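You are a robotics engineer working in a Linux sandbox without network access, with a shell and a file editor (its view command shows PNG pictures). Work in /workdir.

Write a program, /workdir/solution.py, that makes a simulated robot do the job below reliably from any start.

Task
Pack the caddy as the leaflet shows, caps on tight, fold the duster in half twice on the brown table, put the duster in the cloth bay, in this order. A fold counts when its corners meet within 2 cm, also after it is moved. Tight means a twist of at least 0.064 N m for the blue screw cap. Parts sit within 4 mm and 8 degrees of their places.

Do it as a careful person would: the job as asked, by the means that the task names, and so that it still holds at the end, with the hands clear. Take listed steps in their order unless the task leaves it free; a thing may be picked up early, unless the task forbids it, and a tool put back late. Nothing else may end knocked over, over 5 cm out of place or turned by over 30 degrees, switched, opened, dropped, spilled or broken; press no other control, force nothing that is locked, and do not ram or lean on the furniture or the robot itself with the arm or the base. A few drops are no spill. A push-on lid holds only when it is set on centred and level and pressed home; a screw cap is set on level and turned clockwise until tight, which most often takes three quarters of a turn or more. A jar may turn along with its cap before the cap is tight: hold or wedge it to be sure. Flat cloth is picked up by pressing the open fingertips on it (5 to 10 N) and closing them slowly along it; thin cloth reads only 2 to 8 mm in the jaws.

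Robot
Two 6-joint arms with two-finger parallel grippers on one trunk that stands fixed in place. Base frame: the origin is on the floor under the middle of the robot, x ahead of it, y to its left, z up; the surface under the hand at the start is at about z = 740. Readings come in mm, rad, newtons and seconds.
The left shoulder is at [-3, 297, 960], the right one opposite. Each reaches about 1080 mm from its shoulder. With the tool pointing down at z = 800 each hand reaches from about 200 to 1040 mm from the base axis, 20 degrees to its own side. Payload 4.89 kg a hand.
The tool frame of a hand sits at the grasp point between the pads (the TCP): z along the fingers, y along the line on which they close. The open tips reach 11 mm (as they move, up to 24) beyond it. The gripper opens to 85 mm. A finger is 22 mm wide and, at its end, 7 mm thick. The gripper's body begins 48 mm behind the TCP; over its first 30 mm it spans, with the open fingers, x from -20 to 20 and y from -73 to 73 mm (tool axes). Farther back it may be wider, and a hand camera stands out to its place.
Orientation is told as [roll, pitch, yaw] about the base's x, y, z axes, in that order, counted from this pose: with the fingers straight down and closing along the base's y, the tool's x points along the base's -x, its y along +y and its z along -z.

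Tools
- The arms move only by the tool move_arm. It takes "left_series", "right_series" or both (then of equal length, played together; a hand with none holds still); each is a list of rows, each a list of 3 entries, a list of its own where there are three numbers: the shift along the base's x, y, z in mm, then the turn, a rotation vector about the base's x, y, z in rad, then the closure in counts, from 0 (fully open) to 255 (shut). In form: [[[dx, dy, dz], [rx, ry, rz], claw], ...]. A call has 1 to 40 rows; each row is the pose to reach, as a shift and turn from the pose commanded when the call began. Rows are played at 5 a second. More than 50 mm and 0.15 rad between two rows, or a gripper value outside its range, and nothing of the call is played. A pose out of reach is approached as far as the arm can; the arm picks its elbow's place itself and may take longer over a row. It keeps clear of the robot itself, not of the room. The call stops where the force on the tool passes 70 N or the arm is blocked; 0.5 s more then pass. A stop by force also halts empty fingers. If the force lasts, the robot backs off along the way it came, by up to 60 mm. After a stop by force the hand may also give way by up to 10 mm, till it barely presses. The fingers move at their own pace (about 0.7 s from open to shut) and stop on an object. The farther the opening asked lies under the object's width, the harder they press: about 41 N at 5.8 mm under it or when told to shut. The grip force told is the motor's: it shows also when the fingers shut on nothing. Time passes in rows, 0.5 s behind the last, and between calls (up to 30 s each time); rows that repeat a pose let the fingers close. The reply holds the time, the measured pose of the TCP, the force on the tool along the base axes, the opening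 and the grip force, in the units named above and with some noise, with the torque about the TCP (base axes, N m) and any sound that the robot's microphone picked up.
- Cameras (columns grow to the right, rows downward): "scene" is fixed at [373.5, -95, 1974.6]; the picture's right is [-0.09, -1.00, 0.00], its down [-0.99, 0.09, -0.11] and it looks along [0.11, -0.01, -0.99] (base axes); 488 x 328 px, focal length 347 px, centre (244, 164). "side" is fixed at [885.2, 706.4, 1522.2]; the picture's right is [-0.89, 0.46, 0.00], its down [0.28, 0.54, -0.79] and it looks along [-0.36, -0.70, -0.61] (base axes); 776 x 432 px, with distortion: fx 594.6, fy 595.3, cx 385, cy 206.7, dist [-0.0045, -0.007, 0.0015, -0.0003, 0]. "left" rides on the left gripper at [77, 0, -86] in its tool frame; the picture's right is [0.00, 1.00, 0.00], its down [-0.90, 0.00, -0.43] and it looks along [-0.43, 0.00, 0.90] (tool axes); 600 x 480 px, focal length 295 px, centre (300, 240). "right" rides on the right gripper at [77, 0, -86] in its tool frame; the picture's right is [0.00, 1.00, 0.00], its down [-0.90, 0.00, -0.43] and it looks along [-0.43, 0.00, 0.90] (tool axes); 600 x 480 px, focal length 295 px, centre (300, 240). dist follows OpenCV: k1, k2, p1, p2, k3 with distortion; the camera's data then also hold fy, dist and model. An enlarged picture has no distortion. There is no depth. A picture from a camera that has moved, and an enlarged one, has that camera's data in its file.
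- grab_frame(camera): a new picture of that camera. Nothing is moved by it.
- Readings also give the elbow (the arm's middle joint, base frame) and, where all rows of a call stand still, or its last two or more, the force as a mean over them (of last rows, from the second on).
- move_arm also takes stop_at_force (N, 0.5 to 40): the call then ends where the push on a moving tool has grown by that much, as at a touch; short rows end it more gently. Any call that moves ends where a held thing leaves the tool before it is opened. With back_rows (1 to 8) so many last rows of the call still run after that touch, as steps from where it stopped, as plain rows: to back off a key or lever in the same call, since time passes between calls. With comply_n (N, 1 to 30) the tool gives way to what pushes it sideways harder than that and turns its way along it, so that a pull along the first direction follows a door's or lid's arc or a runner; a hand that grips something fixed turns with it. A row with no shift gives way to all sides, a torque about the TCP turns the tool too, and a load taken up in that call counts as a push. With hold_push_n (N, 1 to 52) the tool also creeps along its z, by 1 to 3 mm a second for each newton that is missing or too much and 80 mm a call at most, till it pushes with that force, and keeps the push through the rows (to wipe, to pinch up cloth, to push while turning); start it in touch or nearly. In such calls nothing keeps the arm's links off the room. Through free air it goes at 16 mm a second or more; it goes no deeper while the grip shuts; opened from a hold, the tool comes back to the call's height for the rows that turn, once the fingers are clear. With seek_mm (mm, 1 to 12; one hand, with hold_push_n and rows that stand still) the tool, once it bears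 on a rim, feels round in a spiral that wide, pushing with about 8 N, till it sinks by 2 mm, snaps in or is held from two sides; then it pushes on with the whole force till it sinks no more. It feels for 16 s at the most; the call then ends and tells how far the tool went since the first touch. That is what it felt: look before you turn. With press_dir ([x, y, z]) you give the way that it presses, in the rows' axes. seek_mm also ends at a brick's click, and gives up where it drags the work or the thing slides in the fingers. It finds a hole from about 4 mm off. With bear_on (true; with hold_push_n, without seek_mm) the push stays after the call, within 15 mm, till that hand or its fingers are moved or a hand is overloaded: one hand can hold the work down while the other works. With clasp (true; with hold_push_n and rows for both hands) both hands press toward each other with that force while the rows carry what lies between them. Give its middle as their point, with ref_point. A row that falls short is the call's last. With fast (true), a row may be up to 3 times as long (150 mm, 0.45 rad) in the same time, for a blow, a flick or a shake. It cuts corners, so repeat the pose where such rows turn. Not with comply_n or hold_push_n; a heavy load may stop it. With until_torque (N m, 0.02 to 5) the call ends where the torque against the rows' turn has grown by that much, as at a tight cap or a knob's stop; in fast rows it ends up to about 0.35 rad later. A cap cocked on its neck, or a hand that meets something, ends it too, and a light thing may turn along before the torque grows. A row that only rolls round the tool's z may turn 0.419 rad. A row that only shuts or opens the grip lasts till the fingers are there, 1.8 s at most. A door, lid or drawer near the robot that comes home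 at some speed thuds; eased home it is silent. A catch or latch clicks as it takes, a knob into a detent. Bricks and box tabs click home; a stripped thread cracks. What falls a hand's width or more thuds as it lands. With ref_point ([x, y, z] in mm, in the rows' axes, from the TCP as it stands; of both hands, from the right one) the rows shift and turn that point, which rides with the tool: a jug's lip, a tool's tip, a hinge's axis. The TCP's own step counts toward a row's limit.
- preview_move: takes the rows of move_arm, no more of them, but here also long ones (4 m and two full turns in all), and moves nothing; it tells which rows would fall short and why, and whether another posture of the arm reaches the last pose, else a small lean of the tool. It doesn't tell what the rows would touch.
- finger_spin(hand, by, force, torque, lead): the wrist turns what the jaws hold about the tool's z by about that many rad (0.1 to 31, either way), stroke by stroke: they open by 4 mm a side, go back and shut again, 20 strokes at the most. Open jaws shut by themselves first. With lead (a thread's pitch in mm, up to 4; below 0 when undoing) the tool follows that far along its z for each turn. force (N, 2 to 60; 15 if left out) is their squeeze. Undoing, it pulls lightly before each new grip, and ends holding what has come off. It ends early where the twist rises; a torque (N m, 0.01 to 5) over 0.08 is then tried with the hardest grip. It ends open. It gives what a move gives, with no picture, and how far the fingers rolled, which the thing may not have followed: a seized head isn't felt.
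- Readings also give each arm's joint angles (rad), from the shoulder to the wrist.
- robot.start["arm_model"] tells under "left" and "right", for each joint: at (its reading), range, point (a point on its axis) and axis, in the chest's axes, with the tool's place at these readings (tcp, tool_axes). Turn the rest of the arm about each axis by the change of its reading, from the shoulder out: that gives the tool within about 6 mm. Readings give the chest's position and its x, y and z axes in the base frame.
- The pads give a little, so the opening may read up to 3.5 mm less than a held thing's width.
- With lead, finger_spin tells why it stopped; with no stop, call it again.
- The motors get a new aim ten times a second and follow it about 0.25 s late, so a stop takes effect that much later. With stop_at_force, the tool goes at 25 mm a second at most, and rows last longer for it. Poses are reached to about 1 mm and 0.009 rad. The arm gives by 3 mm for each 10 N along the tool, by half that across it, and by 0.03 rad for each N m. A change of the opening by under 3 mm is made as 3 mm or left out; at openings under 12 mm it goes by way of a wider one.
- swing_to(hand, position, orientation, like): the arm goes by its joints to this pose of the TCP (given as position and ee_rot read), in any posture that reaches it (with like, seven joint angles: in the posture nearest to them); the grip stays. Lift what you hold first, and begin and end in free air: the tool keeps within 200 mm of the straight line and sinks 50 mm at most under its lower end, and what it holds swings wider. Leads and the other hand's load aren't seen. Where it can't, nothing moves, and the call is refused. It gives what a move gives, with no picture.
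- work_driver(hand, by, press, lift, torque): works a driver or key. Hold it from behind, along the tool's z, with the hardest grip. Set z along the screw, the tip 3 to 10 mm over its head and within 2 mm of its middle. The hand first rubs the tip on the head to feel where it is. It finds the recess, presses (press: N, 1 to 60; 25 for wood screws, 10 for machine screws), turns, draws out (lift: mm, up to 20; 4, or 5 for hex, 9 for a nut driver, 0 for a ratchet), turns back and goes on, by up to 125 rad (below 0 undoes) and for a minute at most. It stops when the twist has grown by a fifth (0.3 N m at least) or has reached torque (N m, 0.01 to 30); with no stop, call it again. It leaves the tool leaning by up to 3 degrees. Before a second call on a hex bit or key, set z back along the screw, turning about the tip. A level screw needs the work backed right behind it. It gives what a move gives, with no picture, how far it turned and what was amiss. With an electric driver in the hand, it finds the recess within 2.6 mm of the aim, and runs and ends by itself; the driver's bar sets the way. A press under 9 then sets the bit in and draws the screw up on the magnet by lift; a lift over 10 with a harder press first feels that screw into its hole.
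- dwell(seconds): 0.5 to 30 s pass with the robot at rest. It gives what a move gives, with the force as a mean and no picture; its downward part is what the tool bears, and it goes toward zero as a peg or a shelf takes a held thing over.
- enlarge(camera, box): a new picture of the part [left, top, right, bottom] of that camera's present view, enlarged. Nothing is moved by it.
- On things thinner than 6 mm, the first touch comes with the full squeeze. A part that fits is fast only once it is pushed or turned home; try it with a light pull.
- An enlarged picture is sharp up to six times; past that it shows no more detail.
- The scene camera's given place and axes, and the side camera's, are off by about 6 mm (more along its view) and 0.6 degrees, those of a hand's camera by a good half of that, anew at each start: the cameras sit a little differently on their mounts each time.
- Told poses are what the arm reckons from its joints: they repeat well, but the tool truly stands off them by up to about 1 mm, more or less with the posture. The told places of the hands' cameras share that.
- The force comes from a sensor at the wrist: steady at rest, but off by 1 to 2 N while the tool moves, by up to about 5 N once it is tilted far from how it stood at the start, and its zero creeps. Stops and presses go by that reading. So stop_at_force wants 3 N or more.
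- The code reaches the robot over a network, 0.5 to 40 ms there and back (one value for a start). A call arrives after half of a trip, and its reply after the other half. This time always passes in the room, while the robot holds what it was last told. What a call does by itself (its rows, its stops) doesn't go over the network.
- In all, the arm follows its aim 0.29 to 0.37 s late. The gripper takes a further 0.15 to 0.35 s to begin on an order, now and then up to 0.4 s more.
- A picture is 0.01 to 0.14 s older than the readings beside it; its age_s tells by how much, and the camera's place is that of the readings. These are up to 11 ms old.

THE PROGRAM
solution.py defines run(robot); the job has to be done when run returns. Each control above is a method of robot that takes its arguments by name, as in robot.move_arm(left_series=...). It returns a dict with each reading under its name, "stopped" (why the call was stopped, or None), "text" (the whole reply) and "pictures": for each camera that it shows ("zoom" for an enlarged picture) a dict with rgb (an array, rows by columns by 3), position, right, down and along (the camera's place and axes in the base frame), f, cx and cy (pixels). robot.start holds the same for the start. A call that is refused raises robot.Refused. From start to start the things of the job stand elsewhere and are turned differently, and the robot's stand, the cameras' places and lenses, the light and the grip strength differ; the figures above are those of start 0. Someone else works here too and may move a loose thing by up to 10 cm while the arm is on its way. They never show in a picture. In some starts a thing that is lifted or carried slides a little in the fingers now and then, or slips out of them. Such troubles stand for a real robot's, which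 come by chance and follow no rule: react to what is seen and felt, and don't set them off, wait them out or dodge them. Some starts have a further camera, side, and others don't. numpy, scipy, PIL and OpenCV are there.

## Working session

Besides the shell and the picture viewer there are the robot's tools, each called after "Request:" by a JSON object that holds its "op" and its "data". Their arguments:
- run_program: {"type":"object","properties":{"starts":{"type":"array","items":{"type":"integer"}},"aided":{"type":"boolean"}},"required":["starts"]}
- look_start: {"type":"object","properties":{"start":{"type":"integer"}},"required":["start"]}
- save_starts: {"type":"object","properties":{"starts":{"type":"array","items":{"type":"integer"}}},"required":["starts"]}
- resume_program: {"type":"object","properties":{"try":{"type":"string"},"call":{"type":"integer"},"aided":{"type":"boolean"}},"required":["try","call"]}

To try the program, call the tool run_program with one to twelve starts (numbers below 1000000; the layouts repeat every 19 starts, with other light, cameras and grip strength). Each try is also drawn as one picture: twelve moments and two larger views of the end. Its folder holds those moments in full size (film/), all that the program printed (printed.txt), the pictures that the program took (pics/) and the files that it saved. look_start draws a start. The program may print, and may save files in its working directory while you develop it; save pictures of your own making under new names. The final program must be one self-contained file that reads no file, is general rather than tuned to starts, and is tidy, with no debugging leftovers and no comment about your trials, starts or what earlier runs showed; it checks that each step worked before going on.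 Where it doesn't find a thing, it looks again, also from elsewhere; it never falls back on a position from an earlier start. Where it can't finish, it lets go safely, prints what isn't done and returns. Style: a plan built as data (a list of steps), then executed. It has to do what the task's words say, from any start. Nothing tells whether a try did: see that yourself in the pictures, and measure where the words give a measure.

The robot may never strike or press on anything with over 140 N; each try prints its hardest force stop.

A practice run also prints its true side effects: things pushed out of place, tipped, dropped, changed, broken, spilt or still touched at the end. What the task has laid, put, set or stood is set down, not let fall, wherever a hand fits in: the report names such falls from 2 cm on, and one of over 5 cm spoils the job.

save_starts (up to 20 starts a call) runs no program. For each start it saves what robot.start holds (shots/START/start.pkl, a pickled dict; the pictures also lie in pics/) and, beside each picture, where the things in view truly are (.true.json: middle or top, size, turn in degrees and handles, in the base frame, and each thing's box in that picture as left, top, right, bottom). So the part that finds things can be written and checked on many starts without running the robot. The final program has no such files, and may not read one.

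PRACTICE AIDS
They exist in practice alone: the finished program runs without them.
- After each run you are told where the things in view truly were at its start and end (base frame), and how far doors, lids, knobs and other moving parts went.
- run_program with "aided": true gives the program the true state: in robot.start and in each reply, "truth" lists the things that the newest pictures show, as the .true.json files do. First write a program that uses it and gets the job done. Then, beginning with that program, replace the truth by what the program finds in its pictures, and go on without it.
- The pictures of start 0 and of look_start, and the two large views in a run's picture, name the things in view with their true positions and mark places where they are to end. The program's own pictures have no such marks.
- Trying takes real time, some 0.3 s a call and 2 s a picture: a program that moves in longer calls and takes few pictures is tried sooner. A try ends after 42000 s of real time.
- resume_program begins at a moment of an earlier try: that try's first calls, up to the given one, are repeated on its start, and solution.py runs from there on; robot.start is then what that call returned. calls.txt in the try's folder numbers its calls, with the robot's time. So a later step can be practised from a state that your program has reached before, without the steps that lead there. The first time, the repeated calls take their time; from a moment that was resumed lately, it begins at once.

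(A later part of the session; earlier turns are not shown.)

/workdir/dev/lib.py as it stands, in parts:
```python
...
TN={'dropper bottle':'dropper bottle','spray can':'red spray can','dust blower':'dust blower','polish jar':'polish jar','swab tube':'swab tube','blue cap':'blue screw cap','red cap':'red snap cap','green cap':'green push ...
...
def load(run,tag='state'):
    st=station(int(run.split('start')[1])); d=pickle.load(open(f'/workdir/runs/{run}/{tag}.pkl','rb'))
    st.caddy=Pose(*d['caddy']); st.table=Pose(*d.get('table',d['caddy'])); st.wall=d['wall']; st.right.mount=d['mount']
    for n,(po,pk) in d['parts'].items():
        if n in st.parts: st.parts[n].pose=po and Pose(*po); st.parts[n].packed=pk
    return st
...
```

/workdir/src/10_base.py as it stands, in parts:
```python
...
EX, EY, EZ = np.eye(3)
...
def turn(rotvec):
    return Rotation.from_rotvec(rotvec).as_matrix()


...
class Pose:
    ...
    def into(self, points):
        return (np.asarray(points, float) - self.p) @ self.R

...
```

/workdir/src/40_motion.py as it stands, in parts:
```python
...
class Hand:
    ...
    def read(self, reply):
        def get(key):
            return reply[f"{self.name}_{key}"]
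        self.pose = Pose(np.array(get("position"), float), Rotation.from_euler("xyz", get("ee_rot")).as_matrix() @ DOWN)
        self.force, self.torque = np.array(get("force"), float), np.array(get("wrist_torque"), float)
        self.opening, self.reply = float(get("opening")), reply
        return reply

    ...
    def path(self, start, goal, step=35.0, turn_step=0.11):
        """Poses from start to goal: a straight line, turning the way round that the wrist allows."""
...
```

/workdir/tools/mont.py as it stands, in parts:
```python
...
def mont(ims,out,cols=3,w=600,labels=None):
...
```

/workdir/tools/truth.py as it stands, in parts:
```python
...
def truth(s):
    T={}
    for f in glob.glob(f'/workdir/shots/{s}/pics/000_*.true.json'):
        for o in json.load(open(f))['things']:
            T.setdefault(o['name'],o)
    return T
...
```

```bash
cd /workdir; cat src/60_packing.py src/90_plan.py
```

```text
# ------------------------------------------------------------------------------------- packing

class Lost(Failed):
    """The part is no longer in the jaws."""


LEANS = (0, 10, -10, 20, -20, 29, -29, 37, -37, 45, -45)  # of the tool from a part's axis, in degrees
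CROSS_LEANS = tuple(side * (90 + lean) for side in (1, -1) for lean in (0, 15, -15, 30, -30, 45))
MOST_LEAN = 50.0      # of the tool from the vertical
BITES = (18.0, 9.0)   # from the fingertips to where the pads bear
PAD_HALF_WIDTH = 11.0
RELEASE_GAP = 7.0     # the jaws open this much wider than the part to let go
TIGHT = 0.064         # N m at which the screw cap counts as tight
TRIES = 4


def spins(pose):
    """A round part's pose, turned about its own axis in all the ways that keep its y level."""
    return [Pose(pose.p, pose.R @ turn(EZ * math.radians(a))) for a in range(0, 360, 10 if pose.axis[2] > 0.7 else 180)]


def snap_heard(reply):
    return any(line.startswith("heard") and "snap" in line for line in reply["text"].splitlines())


def lean_of(tool):
    return degrees_between(tool.axis, -EZ)


class Packer(Station):
    """Takes the parts with the right hand and puts them where they belong."""

    def __init__(self, robot):
        super().__init__(robot)
        self.held = None     # name of the part in the jaws
        self.hold = None     # its pose in the tool frame
        self.as_seen = None  # its pose in the tool frame as fitted to a picture; squeezing changes its looks
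        self.origin = None   # where it was taken from

    # ---- choosing a grip

    def grip(self, part, lean, at, bite, poses):
        """The tool's pose in the part's frame, and how long a line the pads touch.

        The pads bear on the part at height `at`, at most `bite` from their tips: less, where the
        fingers would touch the floor with the part at one of the poses.
        """
        sine, cosine = abs(math.sin(math.radians(lean))), math.cos(math.radians(lean))
        for pose in poses:
            if pose.axis[2] > 0.7:
                bite = min(bite, (at - part.toe - PAD_HALF_WIDTH * sine) / max(cosine, 0.01))
            else:
                local = self.caddy.into(pose.out(EZ * at))
                depth = min(13.0, local[2] - CADDY.floor(local) - 1.8)
                bite = min(bite, (depth - PAD_HALF_WIDTH * abs(cosine)) / max(sine, 0.01))
        along = np.arange(-30.0, 30.0)
        touch = ((np.abs(along * sine) < PAD_HALF_WIDTH) & (bite + along * cosine > 0)
                 & (part.shape.radius_at(at + along) > part.width / 2 - 1))
        R = tool_axes(0, lean)
        return Pose(EZ * at - R[:, 2] * (finger_reach(part.width) - bite), R), float(touch.sum())

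    def room_above(self, tools, opening, but):
        """The least clearance on the way straight down to each tool pose."""
        rises = (0, 20, 45, 80)
        room = self.clearance(self.right, [tool.raised(r) for tool in tools for r in rises], opening, but)
        return np.where([lean_of(tool) < MOST_LEAN for tool in tools], room.reshape(-1, len(rises)).min(axis=1), -99.0)

    def placement(self, name, hold, goal, near=None):
        """The best tool pose that brings a part, held so, to its goal, and the clearance there."""
        tools = [pose @ hold.inverse() for pose in spins(goal)]
        room = self.room_above(tools, self.parts[name].width + RELEASE_GAP, [name])
        roll = self.right.posture(np.array([t.p for t in tools]), np.array([t.R for t in tools]))[1]
        away = [norm(rotvec(t.R @ near.R.T)) if near else 0.0 for t in tools]
        i = np.argmax(np.minimum(room, ROOMY) + 0.02 * np.minimum(room, 40) - 0.6 * np.array(away) - 0.4 * np.abs(roll))
        return tools[i], room[i]

    def choose_grip(self, name, start, goal, leans, least_room=0.0):
        """How to take a part from start so that it can be put at goal: (score, its pose, grip, opening), or None."""
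        part, options = self.parts[name], []
        at = part.grip_at if max(start.axis[2], goal.axis[2]) > 0.7 else min(part.shape.height / 2, REST_MIDDLE)
        balls = gripper_balls(part.width)
        for lean, bite in itertools.product(leans, BITES):
            grip, touch = self.grip(part, lean, at, bite, (start, goal))
            poses = [pose for pose in spins(start) if lean_of(pose @ grip) < MOST_LEAN]
            if not poses or touch < 7 or (part.shape.distance(grip.out(balls[:, :3])) - balls[:, 3]).min() < 2.5:
                continue
            target, room_there = self.placement(name, grip.inverse(), goal)
            away = np.array([norm(rotvec((pose @ grip).R @ target.R.T)) for pose in poses])
            for gap in (20, 13, 8) if room_there > least_room else ():
                opening = min(85.0, part.width + gap)
                room = np.minimum(self.room_above([pose @ grip for pose in poses], opening, [name]), room_there)
                score = (np.minimum(room, ROOMY) + 0.02 * np.minimum(room, 40) + 0.2 * gap + 0.15 * min(touch, 25)
                         - 0.04 * (lean_of(target) + lean_of(poses[0] @ grip)) - 0.4 * away + (lean <= 0))
                options += [(score[i], poses[i], grip, opening) for i in np.flatnonzero(room > least_room)]
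        return max(options, key=lambda option: option[0], default=None)

    def stopovers(self, name):
        """Free places in the empty cloth bay for a part, standing if it stands now and lying if it lies."""
        part, bay = self.parts[name], self.caddy @ Pose(CADDY.BAY)
        if part.pose.axis[2] > 0.7:
            poses = [bay @ Pose(np.array([x, y, 0.0])) for y in (55, 0) for x in (-45, 15)]
        else:
            back, up = part.shape.height / 2 + 12, EZ * part.width / 2
            poses = [bay @ Pose(up - back * heading(a), frame_along(heading(a))) for a in (-135, 180, 135, 90, -90, -45)]
        return [pose for pose in poses if all(shape.distance(at.into(pose.out(part.shape.rings))).min() > 25
                                              for shape, at in self.things([name]))]

    # ---- taking and carrying

    def notice_moves(self):
        """Look whether the loose parts are still in their places; find those that are not. Tells whether any moved."""
        view = self.right.look()
        caddy_moved = not self.caddy_in_place(view, self.things())
        names = self.gone(view)
        if caddy_moved:
            self.find_caddy_again()
        for name in names:
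            self.parts[name].pose = None
        for name in names:
            self.find_again(name)
        return caddy_moved or bool(names)

    def take(self, name, goal, leans):
        """Grip a part so that it can be put at goal. Tells whether there was such a grip."""
        hand, part = self.right, self.parts[name]
        for _ in range(TRIES):
            if part.pose is None:
                self.find_again(name)
            choice = self.choose_grip(name, part.pose, goal, leans)
            if choice is None:
                return False
            _, part.pose, grip, opening = choice
            tool = part.pose @ grip
            rise = part.pose.out(part.shape.rings)[:, 2].max() + 18 - tool.out(finger_points(opening))[:, 2].min()
            self.travel(tool.raised(rise), opening, rest=3)
            if self.notice_moves():
                continue
            pose, score = self.refine(name, [hand.look_at(part.pose.out(part.shape.rings), 14)], part.pose, 12)
            shift, part.pose = norm(pose.p - part.pose.p), pose if score > 0.2 else None
            if part.pose is None or shift > 6:
                continue
            tool = pose @ grip
            hand.go(tool.raised(rise - 8), step=12)
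            if hand.creep(tool.p - hand.pose.p, 5.0, 5) or hand.go(tool, rest=1):
                hand.go(tool.raised(rise))
                continue
            hand.set_opening(part.width - part.squeeze, 5)
            if not -part.give < hand.opening - part.width < 2.5:
                hand.set_opening(opening)
                hand.go(tool.raised(rise))
                continue
            self.held, self.origin, part.pose = name, pose, None
            self.note_hold(hand.pose.inverse() @ pose)
            return True
        raise Failed(f"the {name} could not be gripped")

    def note_hold(self, hold):
        """Keep how the part sits in the jaws, which have drawn it to their middle, and how it looks there."""
        axis = unit(hold.axis * (1, 0, 1))
        self.hold = Pose(hold.p * (1, 0, 1), swing(hold.axis, axis) @ hold.R)
        self.as_seen = self.fit_held(self.look_at_held(), self.hold, 2)[0]
        self.hold = self.hold.shifted(EY * np.clip(self.as_seen.p[1], -1, 1))

    def look_at_held(self, *more):
        points = (self.right.pose @ self.hold).out(self.parts[self.held].shape.rings)
        return self.right.look_at(np.vstack([points, *more]), 10)

    def fit_held(self, view, hold, span):
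        """The held part's pose in the tool frame as a picture shows it, and the quality of the fit."""
        tool, part = self.right.pose, self.parts[self.held]
        pose, across = tool @ hold, tool.R[:, 1]
        doubt = max(span / 3, 0.1)
        freedoms = [slide(pose.axis, span, 2 * doubt), slide(np.cross(across, pose.axis), span / 2, doubt),
                    tip(across, span, doubt), slide(across, 0, 0.5)]
        pose, quality = fit([view], part.shape, pose, freedoms, self.screens(pose), pose.out(EZ * part.grip_at))
        return tool.inverse() @ pose, quality

    def check_hold(self, stopped=None):
        hand, part = self.right, self.parts[self.held]
        if hand.opening < part.width - part.squeeze + 0.8:
            raise Lost(f"the {self.held} slipped out of the jaws")
        if stopped:
            raise Failed(f"the hand was stopped with the {self.held}: {stopped}")

    def carry(self, goal):
        """Bring the held part to a pose."""
        hand, part = self.right, self.parts[self.held]
        tool, room = self.placement(self.held, self.hold, goal, near=hand.pose)
        if room < -3:
            raise Failed(f"there is no room for the hand with the {self.held}")
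        load = self.hold.out(part.shape.rings)
        lowest = (hand.pose.out(load)[:, 2].min(), tool.out(load)[:, 2].min())
        corners = self.route(hand, tool, hand.opening, load=load, least_rise=max(0.0, self.table_z + 45 - max(lowest)))
        self.check_hold(hand.go(*corners, rest=3))

    def move_held(self, pose, **options):
        """Take the held part straight to a pose near by, whatever its spin there."""
        now = self.right.pose @ self.hold
        goal = Pose(pose.p, swing(now.axis, pose.axis) @ now.R)
        self.check_hold(self.right.go(goal @ self.hold.inverse(), **options))

    def look_again_at_hold(self, view):
        """Follow the part if it has slid in the fingers, that is, if another pose fits clearly better."""
        unmoved = self.fit_held(view, self.as_seen, 0)[1]
        seen, quality = max((self.fit_held(view, self.as_seen, span) for span in (4, 12)), key=lambda f: f[1])
        if quality > max(0.4, unmoved + 0.18):
            self.hold, self.as_seen = seen @ self.as_seen.inverse() @ self.hold, seen

    def above(self, goal):
        """How far the held part's foot is above a goal."""
        return float((self.right.pose @ self.hold).p[2] - goal.p[2])

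    def let_go(self, pose):
        """Open the jaws, with the part resting at pose, and rise clear of it."""
        hand, part = self.right, self.parts[self.held]
        part.pose, self.held = pose, None
        hand.ease()
        hand.set_opening(part.width + RELEASE_GAP, 5)
        top = pose.out(part.shape.rings)[:, 2].max()
        hand.go(hand.pose.raised(top + 18 - hand.pose.out(finger_points(hand.opening))[:, 2].min()), rest=2, step=25)

    def set_down(self, goal):
        """Put the held part down on whatever is under it."""
        self.carry(goal.raised(20))
        self.look_again_at_hold(self.look_at_held())
        self.move_held(goal.raised(12), step=10)
        self.right.creep(-18 * EZ, 1.5, 3)
        self.let_go(goal)

    def move_to_stopover(self, name, suits):
        """Put a part down at a stopover that suits the next grip."""
        leans = LEANS if self.parts[name].pose.axis[2] > 0.7 else CROSS_LEANS
        for stopover in self.stopovers(name):
            if suits(stopover) and self.take(name, stopover, leans):
                return self.set_down(stopover)
        raise Failed(f"the hand cannot get at the {name}")

    def take_for(self, name, goal, leans=LEANS):
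        """Grip a part for a goal, by way of a stopover if the hand cannot get at it as it is."""
        if not self.take(name, goal, leans):
            self.move_to_stopover(name, lambda pose: self.choose_grip(name, pose, goal, leans, 2.0))
            if not self.take(name, goal, leans):
                raise Failed(f"the hand cannot get at the {name}")

    # ---- the steps

    def seat_pose(self, seat):
        x, y, _, _, floor = CADDY.SEATS[seat]
        return self.caddy @ Pose(np.array([x, y, floor]))

    def make_room(self, seats):
        """Take caps out of corners that the hand could not get into once the containers stand in their seats."""
        caps = [name for name in self.parts if "cap" in name and not self.parts[name].packed]
        loose = {name: self.parts[name].pose for name in seats}
        for name, seat in seats.items():
            self.parts[name].pose = self.seat_pose(seat)
        shut_in = [name for name in caps if not self.choose_grip(name, self.parts[name].pose, self.stopovers(name)[0], LEANS, 5.0)]
        for name, pose in loose.items():
            self.parts[name].pose = pose
        for name in shut_in:
            self.move_to_stopover(name, lambda pose: True)

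    def take_aim(self, target):
        """Measure the held part and the caddy near a target in one picture. Gives the picture."""
        view = self.look_at_held(circle(target, 45, 8)[0])
        self.look_again_at_hold(view)
        others = self.things() + [(self.parts[self.held].shape, self.right.pose @ self.hold)]
        pose, quality = fit([view], CADDY, self.caddy, [slide(EX, 5), slide(EY, 5), tip(EZ, 0, 0.1)], others, target)
        if quality > 0.5:
            self.follow_caddy(pose)
        elif not self.caddy_in_place(self.right.look(), others):
            raise Failed("the caddy has been moved")
        return view

    def lower_onto(self, goal):
        """Bring the held part over a goal and lower it until it touches."""
        self.move_held(goal.raised(self.above(goal)), step=6, rest=1)
        self.right.creep(-EZ * (self.above(goal) + 6), 2.0, 4)
        self.check_hold()

    def seat(self, name, seat):
        """Stand a part in its pocket or socket."""
        hand, part = self.right, self.parts[name]
        depth = CADDY.SEATS[seat][3] - CADDY.SEATS[seat][4]
        if part.pose is not None and norm(part.pose.p - self.seat_pose(seat).p) < 3 and self.confirm(name):
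            return
        self.take_for(name, self.seat_pose(seat))
        for attempt in range(TRIES):
            self.carry(self.seat_pose(seat).raised(depth + 16))
            self.take_aim(self.seat_pose(seat).p + EZ * depth)
            goal = self.seat_pose(seat)
            self.lower_onto(goal)
            if self.above(goal) > depth - 6:
                hand.push(10, seek_mm=4 + attempt)
            elif self.above(goal) > 2:
                hand.push(12)
            self.check_hold()
            if self.above(goal) < 11:  # short of the floor by a little only if it has slid in the fingers
                self.let_go(goal)
                if not self.confirm(name):
                    raise Failed(f"the {name} does not sit right")
                return
            hand.ease()
            hand.go(hand.pose.raised(max(5.0, depth + 16 - self.above(goal))), step=12)
        raise Failed(f"the {name} does not go into its place")

    def confirm(self, name):
        """Check that a part sits where it was put: from where the hand is, and if need be from the side."""
        part = self.parts[name]
        freedoms = [slide(EX, 2, 1), slide(EY, 2, 1), slide(EZ, 8, 2)]
        for where in (None, (260, 0, -20), (260, 70, 25)):
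            if where:
                self.travel(self.viewpoint(part.pose.out(EZ * part.shape.height / 2), *where))
            view = self.right.look_at(part.pose.out(part.shape.rings), 14)
            others = self.screens(part.pose, name)
            pose, quality = fit([view], part.shape, part.pose, freedoms, others)
            colour = colour_match([view], part.shape, pose.p[None], pose.R, others)[0][0]
            if quality > 0.35 and colour > 0.25 and norm(pose.p - part.pose.p) < 3.5:
                part.packed = True
                return True
        part.pose = None
        return False

    def bring_cap(self, name, onto, height, leans):
        """Set a cap on its container, centred and level. Gives the pose that it has when it is home."""
        hand, body = self.right, self.parts[onto]
        self.take_for(name, body.pose.raised(height), leans)
        self.carry(body.pose.raised(body.shape.height + 14))
        view = self.take_aim(body.pose.out(EZ * height))
        others = self.screens(body.pose, onto) + [(self.parts[name].shape, hand.pose @ self.hold)]
        pose, quality = fit([view], body.shape, body.pose, [slide(EX, 2, 0.3), slide(EY, 2, 0.3)], others)
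        goal = (pose if quality > 0.5 else body.pose).raised(height)
        self.lower_onto(goal)
        return goal

    def press_on(self, goal, top):
        """Press on a cap with the shut fingertips. Tells whether it is home then."""
        hand = self.right
        tips = hand.pose.out(finger_points(0))
        lowest = tips[tips[:, 2] < tips[:, 2].min() + 1.5].mean(axis=0)
        over = hand.pose.shifted(goal.out(EZ * top) - lowest)
        hand.go(over.raised(25), opening=0, rest=3, step=15)
        hand.creep(-30 * EZ, 2.0, 4)
        snapped = any(snap_heard(hand.push(force)) for force in (25, 38, 50))
        hand.ease()
        home = hand.pose.p[2] < over.p[2] + 1.8
        hand.go(over.raised(30), opening=60, rest=3)
        return snapped or home

    def push_cap(self, name, onto, height):
        """Set a cap on and press it home."""
        hand = self.right
        goal = self.bring_cap(name, onto, height, LEANS)
        snapped = snap_heard(hand.reply) or any(snap_heard(hand.push(force)) for force in (10, 21))
        self.let_go(goal)
        if not (snapped or self.press_on(goal, self.parts[name].shape.height)) or not self.confirm(name):
            self.parts[name].pose = None
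            raise Failed(f"the {name} is not home")

    def stroke(self, axis, way):
        """Poses that turn the hand about an upright axis (way -1: clockwise) as far as the wrist and the room allow."""
        hand = self.right
        poses = [hand.pose.turned(turn(EZ * way * 0.12 * i), axis) for i in range(1, 45)]
        free = self.clearance(hand, poses, self.parts[self.held].width + 9, [self.held, "dropper bottle"]) > 1
        return poses[:max(int(np.argmin(np.r_[free, False])) - 3, 0)]

    def regrip_cap(self, axis):
        """Let go of the screw cap, turn back, and grip it again."""
        hand, cap = self.right, self.parts[self.held]
        hand.ease()
        hand.set_opening(cap.width + 9)
        centred = hand.pose.shifted((axis - (hand.pose @ self.hold).p) * (1, 1, 0))
        hand.go(centred)
        hand.follow(self.stroke(axis, 1))
        hand.set_opening(cap.width - cap.squeeze, 5)
        self.check_hold()

    def screw_cap(self, name, onto, height):
        """Screw a cap on, pressing down so that the bottle stays put, until the twist is well over TIGHT."""
        hand = self.right
        goal = self.bring_cap(name, onto, height, (0,))
        for _ in range(7):
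            if hand.follow(self.stroke(goal.p, -1), hold_push_n=18, until_torque=1.5 * TIGHT) or self.above(goal) < -1.5:
                if len(self.stroke(goal.p, -1)) < 2:
                    self.regrip_cap(goal.p)
                if self.above(goal) < 2.5 and self.tighten(goal.p):
                    self.let_go(goal)
                    if self.confirm(name):
                        return
                    break
            self.regrip_cap(goal.p)
        raise Failed(f"the {name} did not get tight")

    def tighten(self, axis):
        """Turn on in small steps, pressing harder each time. Tells whether the twist has got high enough."""
        hand = self.right
        for force in (15, 19, 22, 22):
            hand.push(force, 4)
            hand.follow([hand.pose.turned(turn(-EZ * 0.02 * i), axis) for i in range(1, 6)], hold_push_n=force)
            if hand.torque[2] > 1.5 * TIGHT:
                return True
        return False

    def recover(self):
        """After a step has gone wrong: put down what is still held, and get the hand out of the way."""
        hand = self.right
        hand.ease()
        if self.held:
            part, name = self.parts[self.held], self.held
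            try:
                self.check_hold()
                hand.go(hand.pose.raised(25), step=12)
                self.set_down(self.origin)
            except Failed:
                self.held, self.parts[name].pose = None, None
                hand.set_opening(part.width + RELEASE_GAP)
        hand.go(hand.pose.raised(max(0.0, self.table_z + 190 - hand.pose.p[2])), step=20)
        if not self.caddy_in_place(self.look_from(*CADDY_VIEWS[0]), self.things()):
            self.find_caddy_again()


# ---------------------------------------------------------------------------------------- plan

CONTAINERS = {"swab tube": "far right", "polish jar": "middle right", "dust blower": "middle left",
              "spray can": "near right", "dropper bottle": "near left"}

#       what is to be done, the method that does it, its arguments
PLAN = [
    ("find the things", "survey", ()),
    ("make room for the hand", "make_room", (CONTAINERS,)),
    *((f"stand the {name} in its pocket", "seat", (name, seat)) for name, seat in CONTAINERS.items()),
    ("press the green cap on the swab tube", "push_cap", ("green cap", "swab tube", 66.0)),
    ("press the red cap on the spray can", "push_cap", ("red cap", "spray can", 83.0)),
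    ("screw the blue cap on the dropper bottle", "screw_cap", ("blue cap", "dropper bottle", 75.0)),
    ("stand the black brush in the right socket", "seat", ("black brush", "right socket")),
    ("stand the blue brush in the left socket", "seat", ("blue brush", "left socket")),
]
```

```bash
cd /workdir; for f in dev/hooks.py dev/tr.py dev/resume.py dev/e5.py dev/lib.py mk.sh tools/lg.sh tools/mont.py; do echo "### $f"; cat $f; done; ls runs shots view | head -80
```

```text
### dev/hooks.py

# ======================= development hooks (not part of the final program)
import pickle, time, functools, os
np.set_printoptions(precision=2,suppress=True,linewidth=170)
TN={'dropper bottle':'dropper bottle','spray can':'red spray can','dust blower':'dust blower','polish jar':'polish jar','swab tube':'swab tube','blue cap':'blue screw cap','red cap':'red snap cap','green cap':'green push cap','blue brush':'soft dusting brush','black brush':'stiff flux brush'}
LOG=open('log.txt','w'); TRUE={}; NCALL=[0]; NOW=[0.0]; T0=time.time(); DUMP=[]
def log(*a):
    print('[%d %.0fs]'%(NCALL[0],NOW[0]),*[('%.2f'%x if isinstance(x,(float,np.floating)) else x) for x in a],file=LOG,flush=True)
class Spy:
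    def __init__(s,r):
        pickle.dump(r.start,open('start.pkl','wb')); s.r=r; s.start=r.start; s.Refused=r.Refused; s.note(r.start)
    def note(s,r):
        for t in r.get('truth') or []: TRUE[t['name']]=t
        NOW[0]=r.get('time_s',NOW[0])
    def __getattr__(s,n):
        def call(**k):
            r=getattr(s.r,n)(**k); NCALL[0]+=1; s.note(r)
            opts={a:b for a,b in k.items() if 'series' not in a and a not in('camera','box')}
            extra=[l for l in r['text'].split('\n') if l and not l.startswith(('left_','right_','chest','time_s','right joints','left joints','taken','stopped','head pan')) and 'times; it has' not in l]
            if opts or r['stopped'] or extra:
                h='left' if 'left_series' in k and 'right_series' not in k else 'right'
                log('   ',n,opts,'->',(r['stopped'] or '').replace('the force on the tool changed by as much as was asked; the commanded pose now','TOUCH')[:110],extra or '',*([np.array(r[h+'_position']),'F',np.array(r[h+'_force']),'Tz',r[h+'_wrist_torque'][2],'w',r[h+'_opening']] if h+'_position' in r else []))
            return r
        return call
def brief(x):
    if isinstance(x,Pose): return 'P(%s ax %s)'%(x.p,x.axis)
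    if isinstance(x,(float,np.floating)): return '%.2f'%x
    if isinstance(x,(tuple,list)): return '('+', '.join(brief(y) for y in x[:6])+')'
    if isinstance(x,View): return 'view'
    if isinstance(x,(Hand,Station,Lathe,Caddy,Part)): return getattr(x,'name','.')
    return str(x)[:90]
def trace(cls,*names):
    for n in names:
        def wrap(f,n=n):
            @functools.wraps(f)
            def g(*a,**k):
                t=time.process_time()
                try: r=f(*a,**k)
                except Exception as e: log(n,[x for x in a if isinstance(x,str)],'RAISED',repr(e)); raise
                nm=[x for x in a if isinstance(x,str)]; tr=TRUE.get(TN.get(nm[0])) if nm else None
                log(n,*nm,'->',brief(r),('true %s t%s'%(tr['centre'],tr['tilt']) if tr else ''),'(%.1fs)'%(time.process_time()-t) if time.process_time()-t>1 else '')
                return r
            return g
        if cls is None: globals()[n]=wrap(globals()[n])
        else: setattr(cls,n,wrap(getattr(cls,n)))
def vdict(v):
    return dict(rgb=cv2.imencode('.png',v.rgb)[1],position=v.told.p,right=v.told.R[:,0],down=v.told.R[:,1],along=v.told.R[:,2],f=v.focal[0],cx=v.centre[0],cy=v.centre[1],cam=(v.camera.p,v.camera.R),hand=v.hand and (v.hand.p,v.hand.R),w=v.opening,call=getattr(v,'call',0))
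VIEWS={}
_vi=View.__init__
def _init(s,*a,**k):
    _vi(s,*a,**k); s.call=NCALL[0]; VIEWS[s.call]=vdict(s)
View.__init__=_init
_fit=fit
def fit(views,shape,pose,freedoms,others=(),pivot=None):
    r=_fit(views,shape,pose,freedoms,others,pivot)
    if len(views)==1 and views[0].focal[0]>296:
        v=views[0]; im=(255*(v.rgb/255.)**.75).astype(np.uint8)
        for u in v.project(visible_contour(v,shape,r[0],others)[0]): cv2.circle(im,(int(u[0]),int(u[1])),1,(0,255,255),-1)
        cv2.putText(im,'q%.2f'%r[1],(5,470),0,.6,(255,255,0),2); cv2.imwrite('fit_%03d_%s.jpg'%(v.call,'c' if shape is CADDY else '%d'%shape.height),im[...,::-1])
    return r
def save(st,tag='state'):
    pickle.dump(dict(caddy=st.caddy and (st.caddy.p,st.caddy.R),table=st.table and (st.table.p,st.table.R),wall=st.wall,front=st.front,far_end=st.far_end,mount=st.right.mount,parts={n:(p.pose and (p.pose.p,p.pose.R),p.packed) for n,p in st.parts.items()}),open(tag+'.pkl','wb'))
def done(st):
    save(st); pickle.dump(VIEWS,open('views.pkl','wb')); log('END real %.0fs'%(time.time()-T0))
def report(st):
    log('caddy',st.caddy.p,'yaw',math.degrees(rotvec(st.caddy.R)[2]),'wall',st.wall,'mount',st.right.mount,'true bay',TRUE.get('cloth bay',{}).get('top'))
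    for n,p in st.parts.items():
        t=TRUE.get(TN[n]); c=None if p.pose is None else p.pose.out(EZ*p.shape.height/2)
        log('  ',n,c,'err',None if c is None or not t else c-t['centre'])
### dev/tr.py
trace(Station,'find_again','find_caddy_again'); trace(Packer,'confirm','press_on','tighten','recover','move_to_stopover')
def wrap_after(cls,n,f):
    o=getattr(cls,n)
    def g(s,*a,**k):
        r=o(s,*a,**k); f(s,r,*a); return r
    setattr(cls,n,g)
def tru(s,n,po):
    t=TRUE.get(TN[n]); return '%s t%s'%(po.out(EZ*s.parts[n].shape.height/2)-t['centre'],t['tilt']) if t else None
wrap_after(Packer,'look_again_at_hold',lambda s,r,*a: log('   hold',s.held,brief(s.right.pose@s.hold),'err',tru(s,s.held,s.right.pose@s.hold)))
wrap_after(Packer,'fit_held',lambda s,r,*a: log('      fit_held',a[2],r[0].p-a[1].p,'%.1fdeg'%degrees_between(r[0].axis,a[1].axis),r[1]))
wrap_after(Station,'follow_caddy',lambda s,r,*a: log('   caddy',s.caddy.p))
wrap_after(Packer,'note_hold',lambda s,r,*a: log('   held',s.held,'w',s.right.opening,'tool',brief(s.right.pose),'hold',brief(s.hold),'err',tru(s,s.held,s.right.pose@s.hold)))
wrap_after(Packer,'lower_onto',lambda s,r,*a: log('   lowered: above',s.above(a[0])))
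wrap_after(Station,'gone',lambda s,r,*a: r and log('   GONE',r))
wrap_after(Station,'caddy_in_place',lambda s,r,*a: r or log('   CADDY NOT IN PLACE'))
wrap_after(Station,'refine',lambda s,r,*a: len(a[1])==1 and log('   refine',a[0],'score',r[1],'err',tru(s,a[0],r[0])))
### dev/resume.py
def restore(robot,run,tag,cls=None):
    s=int(run.split('start')[1]); spy=Spy(robot); first=pickle.load(open(f'/workdir/shots/{s%19}/start.pkl','rb')) if s<19 else pickle.load(open(f'/workdir/runs/{run}/start.pkl','rb'))
    if 'right_position' not in robot.start: now=robot.dwell(seconds=0.5)
    else: now=robot.start
    spy.start={**first,**{k:v for k,v in now.items() if k!='pictures'}}
    st=(cls or Packer)(spy); d=pickle.load(open(f'/workdir/runs/{run}/{tag}.pkl','rb'))
    st.caddy=Pose(*d['caddy']); st.table=Pose(*d.get('table',d['caddy'])); st.wall=d['wall']; st.right.mount=d['mount']; st.front=d.get('front',-316); st.far_end=d.get('far_end',622)
    for n,(po,pk) in d['parts'].items(): st.parts[n].pose=po and Pose(*po); st.parts[n].packed=pk
    return st
### dev/e5.py
import traceback
def run(robot):
    st=Packer(Spy(robot))
    try:
        for what,m,a in PLAN:
            for k in range(3):
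                try:
                    log('=====',what); getattr(st,m)(*a); save(st,'state_%03d'%NCALL[0]); break
                except Failed as e:
                    log('FAILED',e); print('FAILED',what,e); st.recover()
            else: break
            if m=='survey': report(st)
    finally: done(st)
### dev/lib.py
import sys,pickle,time,glob; sys.path.insert(0,'/workdir/tools'); from truth import truth; from mont import mont
exec(''.join(open(f).read() for f in sorted(glob.glob('/workdir/src/[1-8]*.py'))))
np.set_printoptions(precision=2,suppress=True,linewidth=170)
TN={'dropper bottle':'dropper bottle','spray can':'red spray can','dust blower':'dust blower','polish jar':'polish jar','swab tube':'swab tube','blue cap':'blue screw cap','red cap':'red snap cap','green cap':'green push cap','blue brush':'soft dusting brush','black brush':'stiff flux brush'}
class Obj: pass
def station(s):
    r=Obj(); r.start=pickle.load(open(f'/workdir/shots/{s%19}/start.pkl','rb')); return Station(r)
def mkview(d,mount=None):
    p=dict(d); p['rgb']=cv2.imdecode(d['rgb'],1)
    v=View(p,np.zeros(6) if mount is None else mount,d['hand'] and Pose(*d['hand']),d['w'])
    if mount is None: v.camera=Pose(*d['cam']); v.eye=v.camera.p
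    v.call=d['call']; return v
def views(run,mount=None):
    return {k:mkview(d,mount) for k,d in pickle.load(open(f'/workdir/runs/{run}/views.pkl','rb')).items()}
def load(run,tag='state'):
    st=station(int(run.split('start')[1])); d=pickle.load(open(f'/workdir/runs/{run}/{tag}.pkl','rb'))
    st.caddy=Pose(*d['caddy']); st.table=Pose(*d.get('table',d['caddy'])); st.wall=d['wall']; st.right.mount=d['mount']
    for n,(po,pk) in d['parts'].items():
        if n in st.parts: st.parts[n].pose=po and Pose(*po); st.parts[n].packed=pk
    return st
def draw(v,items,scale=1.0):
    im=cv2.resize(v.rgb,None,fx=scale,fy=scale,interpolation=cv2.INTER_CUBIC); im=(255*(im/255.)**.75).astype(np.uint8)
    for sh,po in items:
        for u in v.project(visible_contour(v,sh,po,())[0])*scale: cv2.circle(im,(int(u[0]),int(u[1])),1,(0,255,255),-1)
    return im
### mk.sh
#!/bin/bash
# dev build: mk.sh <entry>
cd /workdir; cat src/[1-9]*.py dev/hooks.py dev/tr.py dev/resume.py dev/$1.py > solution.py; python -c "import ast;ast.parse(open('solution.py').read())" && python -m pyflakes solution.py 2>/dev/null | grep undefined
### tools/lg.sh
#!/bin/bash
# lg.sh run [from] [to]
sed 's/ ax \[0\. 0\. 1\.\]//g; s/, .press_dir.: \[0, 0, -1\]//; s/stopped in row [0-9]* (right hand): //; s/  */ /g' /workdir/runs/$1/log.txt | awk -v a=${2:-0} -v b=${3:-9999} '{n=substr($1,2)+0; if(n>=a&&n<=b)print}' | cut -c1-${W:-210}
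### tools/mont.py
import sys
from PIL import Image, ImageDraw
def mont(ims,out,cols=3,w=600,labels=None):
    ims=[Image.open(i) if isinstance(i,str) else (i if isinstance(i,Image.Image) else Image.fromarray(i)) for i in ims]
    h=max(int(round(i.height*w/i.width)) for i in ims); rows=(len(ims)+cols-1)//cols
    W=Image.new('RGB',(w*min(cols,len(ims)),h*rows))
    for k,i in enumerate(ims):
        j=i.convert('RGB').resize((w,int(round(i.height*w/i.width))),Image.LANCZOS)
        if labels: ImageDraw.Draw(j).text((3,3),str(labels[k]),fill=(255,255,0))
        W.paste(j,((k%cols)*w,(k//cols)*h))
    W.save(out)
if __name__=='__main__':
    fs=sys.argv[4:]
    mont(fs,sys.argv[1],int(sys.argv[2]),int(sys.argv[3]),[f.split('/')[-1][:-4] for f in fs])
runs:
002_start0
003_start0
004_start0
005_start0
006_start0
007_start0
007_start10
007_start12
007_start7
008_start0
009_start0
010_start0
011_start0
012_start11
012_start12
012_start2
012_start5

shots:
0
1
10
11
12
13
14
15
16
17
18
2
3
4
5
6
7
8
9

view:
a.png
all.txt
all_right.png
all_scene.png
b.png
c.png
```

View /workdir/start0/pics/000_scene.png

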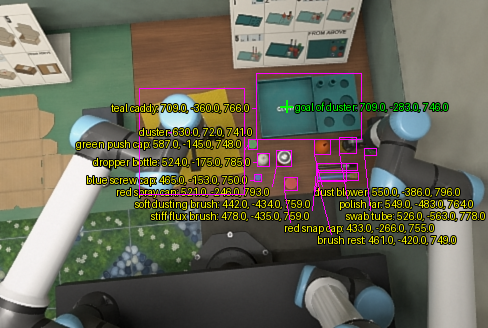

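View /workdir/start0/pics/000_side.png

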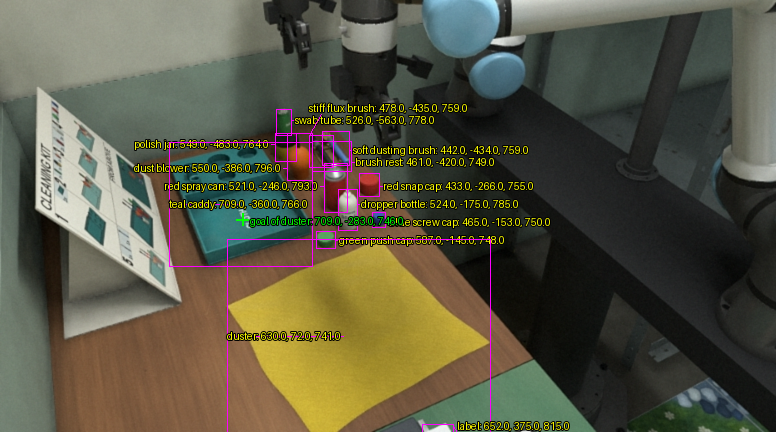

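```bash
cd /workdir; python - <<'E'
import json,glob
for f in sorted(glob.glob('shots/0/pics/*scene*.true.json')):
    d=json.load(open(f))
    for t in (d if isinstance(d,list) else d.get('things',d)):
        if any(k in t['name'] for k in ('duster','bay','caddy','table','leaflet')): print(t)
E
cat tools/truth.py; ls runs/012_start11 | head -30; ls runs/012_start11/*.pkl
```

```text
{'name': 'duster', 'centre': [630.0, 72.0, 741.0], 'corners': [[809.0, -63.0, 741.0], [760.0, 256.0, 741.0], [440.0, 213.0, 742.0], [489.0, -107.0, 741.0]], 'top_z': 743.0, 'own_corners': [[440.0, 213.0, 742.0], [489.0, -107.0, 741.0], [809.0, -63.0, 741.0], [760.0, 256.0, 741.0]], 'lies_open': 1.0, 'box': [139, 88, 244, 194]}
{'name': 'brown table', 'top': [744.0, -170.0, 740.0], 'size': [870.0, 690.0], 'yaw': -90.0}
{'name': 'cloth bay', 'top': [709.0, -283.0, 746.0], 'size': [198.0, 202.0], 'yaw': -90.0}
{'name': 'teal caddy', 'centre': [709.0, -360.0, 766.0], 'size': [360.0, 210.0, 52.0], 'yaw': -90.0, 'tilt': 0, 'foot_top_z': [740.0, 792.0], 'box': [256, 73, 361, 139]}
import json,glob
def truth(s):
    T={}
    for f in glob.glob(f'/workdir/shots/{s}/pics/000_*.true.json'):
        for o in json.load(open(f))['things']:
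            T.setdefault(o['name'],o)
    return T
if __name__=='__main__':
    import pickle
    names=['dropper bottle','red spray can','dust blower','polish jar','swab tube','soft dusting brush','blue screw cap','red snap cap','green push cap','duster','teal caddy','brown table','cleaning kit leaflet']
    print(names)
    for s in range(19):
        T=truth(s)
        d=pickle.load(open(f'/workdir/shots/{s}/start.pkl','rb'))
        print(s,len(d['pictures']),' | '.join((lambda o:'%d,%d'%tuple(o.get('centre',o.get('top'))[:2])+('/%d'%o['yaw'] if n in('soft dusting brush','teal caddy','cleaning kit leaflet') else ''))(T[n]) if n in T else '-' for n in names))
    for s in range(19):
        T=truth(s); print(s,[c[:3] for c in T['duster']['own_corners']],T['duster']['top_z'],set(T)-set(names), [ (n,T[n]['foot_top_z'],T[n]['tilt']) for n in names[:5]+names[6:9] if n in T and (T[n]['foot_top_z'][0]!=740 or T[n]['tilt'])])
calls.txt
film
film.png
fit_003_c.jpg
fit_006_c.jpg
fit_008_c.jpg
fit_010_c.jpg
fit_012_c.jpg
fit_014_c.jpg
fit_027_16.jpg
fit_032_16.jpg
fit_034_16.jpg
fit_041_77.jpg
fit_046_77.jpg
fit_048_77.jpg
fit_048_c.jpg
fit_053_77.jpg
fit_056_48.jpg
fit_061_48.jpg
fit_063_48.jpg
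fit_063_c.jpg
fit_068_48.jpg
fit_071_112.jpg
fit_076_112.jpg
fit_078_112.jpg
fit_078_c.jpg
fit_083_112.jpg
fit_086_106.jpg
fit_091_106.jpg
fit_093_106.jpg
runs/012_start11/start.pkl
runs/012_start11/state.pkl
runs/012_start11/state_024.pkl
runs/012_start11/state_038.pkl
runs/012_start11/state_053.pkl
runs/012_start11/state_068.pkl
runs/012_start11/state_083.pkl
runs/012_start11/state_098.pkl
runs/012_start11/state_113.pkl
runs/012_start11/state_131.pkl
runs/012_start11/state_149.pkl
runs/012_start11/state_208.pkl
runs/012_start11/state_241.pkl
runs/012_start11/state_291.pkl
runs/012_start11/views.pkl
```

```bash
cd /workdir; cat > dev/d0.py <<'E'
exec(open('/workdir/dev/lib.py').read())
for s in range(19):
    T=truth(s); c=T['teal caddy']; yaw=math.radians(c['yaw']+90); F=Pose(np.array([*c['centre'][:2],740.]),turn(EZ*yaw))
    d=np.array(T['duster']['own_corners']); L=F.into(d)
    tb=T['brown table']
    others={n:(F.into(np.array(t.get('centre',t.get('top'))))[:2].round().tolist(),t.get('size')) for n,t in T.items() if n not in TN.values() and n not in('duster','teal caddy','brown table','cloth bay','brush rest')}
    print(s,'caddy',c['centre'][:2],'yaw %.0f'%math.degrees(yaw),'table',F.into(np.array(tb['top']))[:2].round(),tb['yaw'],'duster uv',L[:,:2].round().astype(int).tolist(),'xy',d[:,:2].mean(0).round())
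    if s in(0,1): print('   ',others)
E
python dev/d0.py
```

```text
0 caddy [709.0, -360.0] yaw 0 table [ 35. 190.] -90.0 duster uv [[-269, 573], [-220, 253], [100, 297], [51, 616]] xy [624.  75.]
    {'label': ([-57.0, 735.0], [60.0, 80.0, 0.0])}
1 caddy [659.0, -360.0] yaw 0 table [ 35. 190.] -90.0 duster uv [[-220, 613], [-249, 291], [72, 255], [101, 576]] xy [585.  74.]
    {'label': ([-57.0, 735.0], [60.0, 80.0, 0.0])}
2 caddy [609.0, -360.0] yaw 0 table [ 35. 190.] -90.0 duster uv [[-259, 572], [-215, 251], [106, 288], [62, 609]] xy [532.  70.]Traceback (most recent call last):
  File "/workdir/dev/d0.py", line 3, in <module>
    T=truth(s); c=T['teal caddy']; yaw=math.radians(c['yaw']+90); F=Pose(np.array([*c['centre'][:2],740.]),turn(EZ*yaw))
                  ~^^^^^^^^^^^^^^
KeyError: 'teal caddy'
```

```bash
cd /workdir; python - <<'E'
import pickle
d=pickle.load(open('shots/0/start.pkl','rb'))
print(d.keys()); print(d['text'][:3000])
E
cat runs/012_start11/calls.txt | tail -5; tools/lg.sh 012_start11 149 208
```

```text
dict_keys(['stopped', 'text', 'time_s', 'left_position', 'left_ee_rot', 'left_force', 'left_wrist_torque', 'left_opening', 'left_grip_force', 'left_joint angles', 'left_elbow', 'right_position', 'right_ee_rot', 'right_force', 'right_wrist_torque', 'right_opening', 'right_grip_force', 'right_joint angles', 'right_elbow', 'chest position', 'chest axes', 'pictures', 'arm_model'])
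time_s: 0.0
left_position: [560.2, 12.9, 1059.5]
left_ee_rot: [0.0, 0.0, -0.002]
left_force: [0.0, 0.0, 0.0]
left_wrist_torque: [0.0, 0.0, 0.0]
left_opening: 85.2
left_grip_force: 0.1
left_joint angles: [0.475, 0.344, 0.0, 1.377, 1.721, 1.571, 0.473]
left_elbow: [184.0, 348.1, 1360.1]
right_position: [513.8, -456.5, 998.0]
right_ee_rot: [-0.004, 0.001, 0.007]
right_force: [0.0, 0.0, 0.0]
right_wrist_torque: [0.0, 0.0, 0.0]
right_opening: 85.2
right_grip_force: 0.1
right_joint angles: [-0.377, -0.07, 0.0, 2.016, 1.948, 1.576, -0.382]
right_elbow: [35.0, -403.0, 1383.9]
chest position: [-0.1, -0.0, 960.1]
chest axes: [[1.0, 0.0, 0.0], [0.0, 1.0, 0.0], [0.0, 0.0, 1.0]]
287 593.0 s move_arm
288 594.5 s move_arm
289 596.6 s move_arm
290 598.9 s move_arm
291 598.9 s enlarge
[149 303s] confirm red cap -> True true [692.0, -499.0, 844.0] t0 
[149 303s] ===== screw the blue cap on the dropper bottle
[152 308s] refine blue cap score 0.97 err [0.48 0.67 0.83] t0
[154 310s] move_arm {'stop_at_force': 5} -> [ 482.4 -204.8 767. ] F [ 0.9 -0.2 -0.1] Tz -0.01 w 43.90
[157 314s] fit_held 2 [-0.27 -0.18 0.73] 0.1deg 0.96
[157 314s] held blue cap w 24.80 tool P([ 482.1 -203.5 767.6] ax [ 0. -0. -1.]) hold P([-0.44 -0.18 27.27] ax [-0. 0. -1.]) err [ 0.57 0.17 -0.17] t0
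[159 319s] fit_held 0 [-0.04 -0.02 -0.11] 0.0deg 0.94
[159 319s] fit_held 4 [-0.63 -0.03 0.35] 0.4deg 1.00
[159 319s] fit_held 12 [-0.82 -0.03 0.53] 0.5deg 1.00
[159 319s] hold blue cap P([ 691.76 -428.17 849.53]) err [ 0.77 -0.13 0.03] t0
[159 319s] caddy [ 759.8 -359.38 740.33]
[161 324s] move_arm {'stop_at_force': 4} -> TOUCH lies on the row's line, as far along as the tool got [ 690.7 -426.4 853. ] F [1.1 0.5 0.6] Tz -0.01 w 24.80
[161 324s] lowered: above 4.40
[162 329s] move_arm {'hold_push_n': 18, 'until_torque': 0.096} -> [ 691. -426. 851.6] F [ 0.7 0. 17. ] Tz -0.02 w 24.80
[163 330s] move_arm {'hold_push_n': 1} -> [ 690.1 -426.4 852. ] F [2.8 0.1 2.6] Tz -0.02 w 24.80
[169 351s] move_arm {'hold_push_n': 18, 'until_torque': 0.096} -> [ 690.9 -426.4 849.8] F [-0.8 0.2 17.5] Tz 0.00 w 24.80
[170 356s] move_arm {'hold_push_n': 18, 'until_torque': 0.096} -> [ 691.8 -426.1 849. ] F [ 0.5 0.4 17.9] Tz -0.01 w 24.80
[171 357s] move_arm {'hold_push_n': 1} -> [ 691.3 -425.7 849.3] F [ 3.1 -1. 1.4] Tz -0.02 w 24.80
[177 377s] move_arm {'hold_push_n': 18, 'until_torque': 0.096} -> [ 692.1 -426.8 846.3] F [-0.2 0.4 18.3] Tz -0.01 w 24.80
[178 381s] move_arm {'hold_push_n': 18, 'until_torque': 0.096} -> [ 691.3 -425.9 845.2] F [-0.2 -1.1 18.9] Tz 0.05 w 24.80
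[179 383s] move_arm {'hold_push_n': 1} -> [ 690.6 -426. 845.5] F [ 3.6 -1.2 2.1] Tz -0.02 w 24.80
[185 399s] move_arm {'hold_push_n': 15} -> [ 692.2 -426.4 843.7] F [-2.1 1.4 16.3] Tz -0.03 w 24.40
[186 401s] move_arm {'hold_push_n': 15} -> [ 692.2 -426.6 843.4] F [-0.6 1. 13.7] Tz 0.02 w 24.00
[187 402s] move_arm {'hold_push_n': 19} -> [ 692.4 -426.7 843.3] F [-1.1 0.8 18.1] Tz -0.01 w 24.00
[188 404s] move_arm {'hold_push_n': 19} -> [ 692.5 -426.9 843.3] F [-0.7 1. 18.3] Tz 0.04 w 24.00
[189 405s] move_arm {'hold_push_n': 22} -> [ 692.4 -427.2 843.5] F [-1.2 1.4 22.7] Tz -0.02 w 24.00
[190 407s] move_arm {'hold_push_n': 22} -> [ 692.7 -427.2 843.3] F [-1.1 0.6 22.5] Tz 0.04 w 24.00
[191 408s] move_arm {'hold_push_n': 22} -> [ 692.9 -427.3 843.3] F [-1.1 0.6 22.8] Tz -0.02 w 24.00
[192 410s] move_arm {'hold_push_n': 22} -> [ 692.6 -427.5 843.3] F [-0.8 1. 20.2] Tz 0.03 w 24.00
[192 410s] tighten -> False 
[193 412s] move_arm {'hold_push_n': 1} -> [ 691.4 -427.6 843.2] F [2.6 0.3 2.6] Tz -0.01 w 24.00
[198 419s] move_arm {'hold_push_n': 18, 'until_torque': 0.096} -> the torque grew by the amount asked; the commanded pose is now the measured one [ 691.4 -427.4 842. ] F [0.6 0.3 0.2] Tz -0.04 w 24.80
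[199 420s] move_arm {'hold_push_n': 15} -> [ 691.9 -427.4 841.7] F [-2.5 0.4 14.9] Tz -0.03 w 24.80
[200 422s] move_arm {'hold_push_n': 15} -> [ 692.4 -427.5 841.5] F [ 1.1 0.2 14.8] Tz 0.04 w 24.80
[201 424s] move_arm {'hold_push_n': 19} -> [ 692.5 -427.5 841.4] F [ 0.3 0.1 19.1] Tz -0.02 w 24.80
[202 425s] move_arm {'hold_push_n': 19} -> [ 692.4 -427.4 841.4] F [ 0.2 0.8 19. ] Tz 0.09 w 24.80
[203 427s] move_arm {'hold_push_n': 22} -> [ 692.4 -427.4 841.4] F [-0.9 1.2 23.7] Tz -0.01 w 24.80
[204 429s] move_arm {'hold_push_n': 22} -> [ 692.4 -427.5 841.4] F [ 0.6 1. 20.9] Tz 0.14 w 24.80
[204 429s] tighten -> True 
[205 430s] move_arm {'hold_push_n': 1} -> [ 691.9 -427.6 841.7] F [ 3.1 -0.6 1.8] Tz 0.00 w 24.80
[208 434s] confirm blue cap -> True true [691.0, -429.0, 831.0] t0 
[208 434s] ===== stand the black brush in the right socket
```

```bash
cd /workdir; cat > dev/d0.py <<'E'
exec(open('/workdir/dev/lib.py').read())
for s in range(19):
    T=truth(s); c=T.get('teal caddy')
    if c is None: print(s,list(T)); continue
    yaw=math.radians(c['yaw']+90); F=Pose(np.array([*c['centre'][:2],740.]),turn(EZ*yaw))
    d=np.array(T['duster']['own_corners']); L=F.into(d)
    tb=T['brown table']
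    print(s,'caddy',c['centre'][:2],'yaw %.0f'%math.degrees(yaw),'table',F.into(np.array(tb['top']))[:2].round(),tb['yaw'],'duster uv',L[:,:2].round().astype(int).tolist(),'xy',d[:,:2].mean(0).round())
E
python dev/d0.py; python - <<'E'
import sys; sys.path.insert(0,'/workdir/tools')
from mont import mont
mont([f'/workdir/runs/012_start11/film/'+f for f in sorted(__import__('os').listdir('/workdir/runs/012_start11/film'))[-2:]],'/workdir/view/a.png',2,800)
E
ls runs/012_start11/film
```

```text
0 caddy [709.0, -360.0] yaw 0 table [ 35. 190.] -90.0 duster uv [[-269, 573], [-220, 253], [100, 297], [51, 616]] xy [624.  75.]
1 caddy [659.0, -360.0] yaw 0 table [ 35. 190.] -90.0 duster uv [[-220, 613], [-249, 291], [72, 255], [101, 576]] xy [585.  74.]
2 caddy [609.0, -360.0] yaw 0 table [ 35. 190.] -90.0 duster uv [[-259, 572], [-215, 251], [106, 288], [62, 609]] xy [532.  70.]
3 ['dropper bottle', 'red spray can', 'dust blower', 'polish jar', 'swab tube', 'soft dusting brush', 'stiff flux brush', 'blue screw cap', 'red snap cap', 'green push cap', 'duster', 'brown table', 'cloth bay', 'brush rest', 'label', 'wire reel']
4 caddy [759.0, -360.0] yaw 0 table [ 35. 190.] -90.0 duster uv [[-255, 611], [-256, 288], [67, 280], [68, 603]] xy [665.  86.]
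5 caddy [659.0, -410.0] yaw 0 table [ 35. 190.] -90.0 duster uv [[-267, 614], [-248, 291], [74, 303], [56, 625]] xy [563.  48.]
6 ['dropper bottle', 'red spray can', 'dust blower', 'polish jar', 'swab tube', 'soft dusting brush', 'stiff flux brush', 'blue screw cap', 'red snap cap', 'green push cap', 'duster', 'brown table', 'cloth bay', 'brush rest']
7 caddy [609.0, -360.0] yaw 0 table [ 35. 190.] -90.0 duster uv [[-241, 609], [-242, 286], [81, 278], [82, 601]] xy [529.  84.]
8 ['dropper bottle', 'red spray can', 'dust blower', 'polish jar', 'swab tube', 'soft dusting brush', 'stiff flux brush', 'blue screw cap', 'red snap cap', 'green push cap', 'duster', 'brown table', 'cloth bay', 'brush rest', 'label', 'wire reel']
9 caddy [759.0, -410.0] yaw 0 table [ 35. 190.] -90.0 duster uv [[-230, 589], [-195, 268], [127, 297], [92, 618]] xy [708.  33.]
10 caddy [609.0, -460.0] yaw 0 table [ 35. 190.] -90.0 duster uv [[-231, 588], [-212, 265], [111, 278], [92, 601]] xy [549. -27.]
11 ['dropper bottle', 'red spray can', 'dust blower', 'polish jar', 'swab tube', 'soft dusting brush', 'stiff flux brush', 'blue screw cap', 'red snap cap', 'green push cap', 'duster', 'brown table', 'cloth bay', 'brush rest', 'label', 'wire reel']
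12 ['dropper bottle', 'red spray can', 'dust blower', 'polish jar', 'swab tube', 'soft dusting brush', 'stiff flux brush', 'blue screw cap', 'red snap cap', 'green push cap', 'duster', 'brown table', 'cloth bay', 'label', 'wire reel', 'label feeder']
13 caddy [709.0, -360.0] yaw 0 table [ 35. 190.] -90.0 duster uv [[-241, 584], [-228, 261], [94, 267], [82, 590]] xy [636.  66.]
14 caddy [709.0, -360.0] yaw 0 table [ 35. 190.] -90.0 duster uv [[-236, 607], [-230, 284], [93, 284], [87, 607]] xy [638.  86.]
15 ['dropper bottle', 'red spray can', 'dust blower', 'polish jar', 'swab tube', 'soft dusting brush', 'stiff flux brush', 'blue screw cap', 'red snap cap', 'green push cap', 'duster', 'brown table', 'cloth bay', 'brush rest', 'label', 'wire reel']
16 caddy [609.0, -410.0] yaw 0 table [ 35. 190.] -90.0 duster uv [[-272, 577], [-221, 257], [99, 301], [49, 620]] xy [523.  29.]
17 ['dropper bottle', 'red spray can', 'dust blower', 'polish jar', 'swab tube', 'soft dusting brush', 'stiff flux brush', 'blue screw cap', 'red snap cap', 'green push cap', 'duster', 'brown table', 'cloth bay', 'brush rest']
18 caddy [709.0, -360.0] yaw 0 table [ 35. 190.] -90.0 duster uv [[-221, 612], [-201, 289], [122, 303], [102, 625]] xy [660.  97.]
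00_0s.png
01_30s.png
02_60s.png
03_96s.png
04_123s.png
05_156s.png
06_189s.png
07_245s.png
08_310s.png
09_395s.png
10_494s.png
11_599s.png
```

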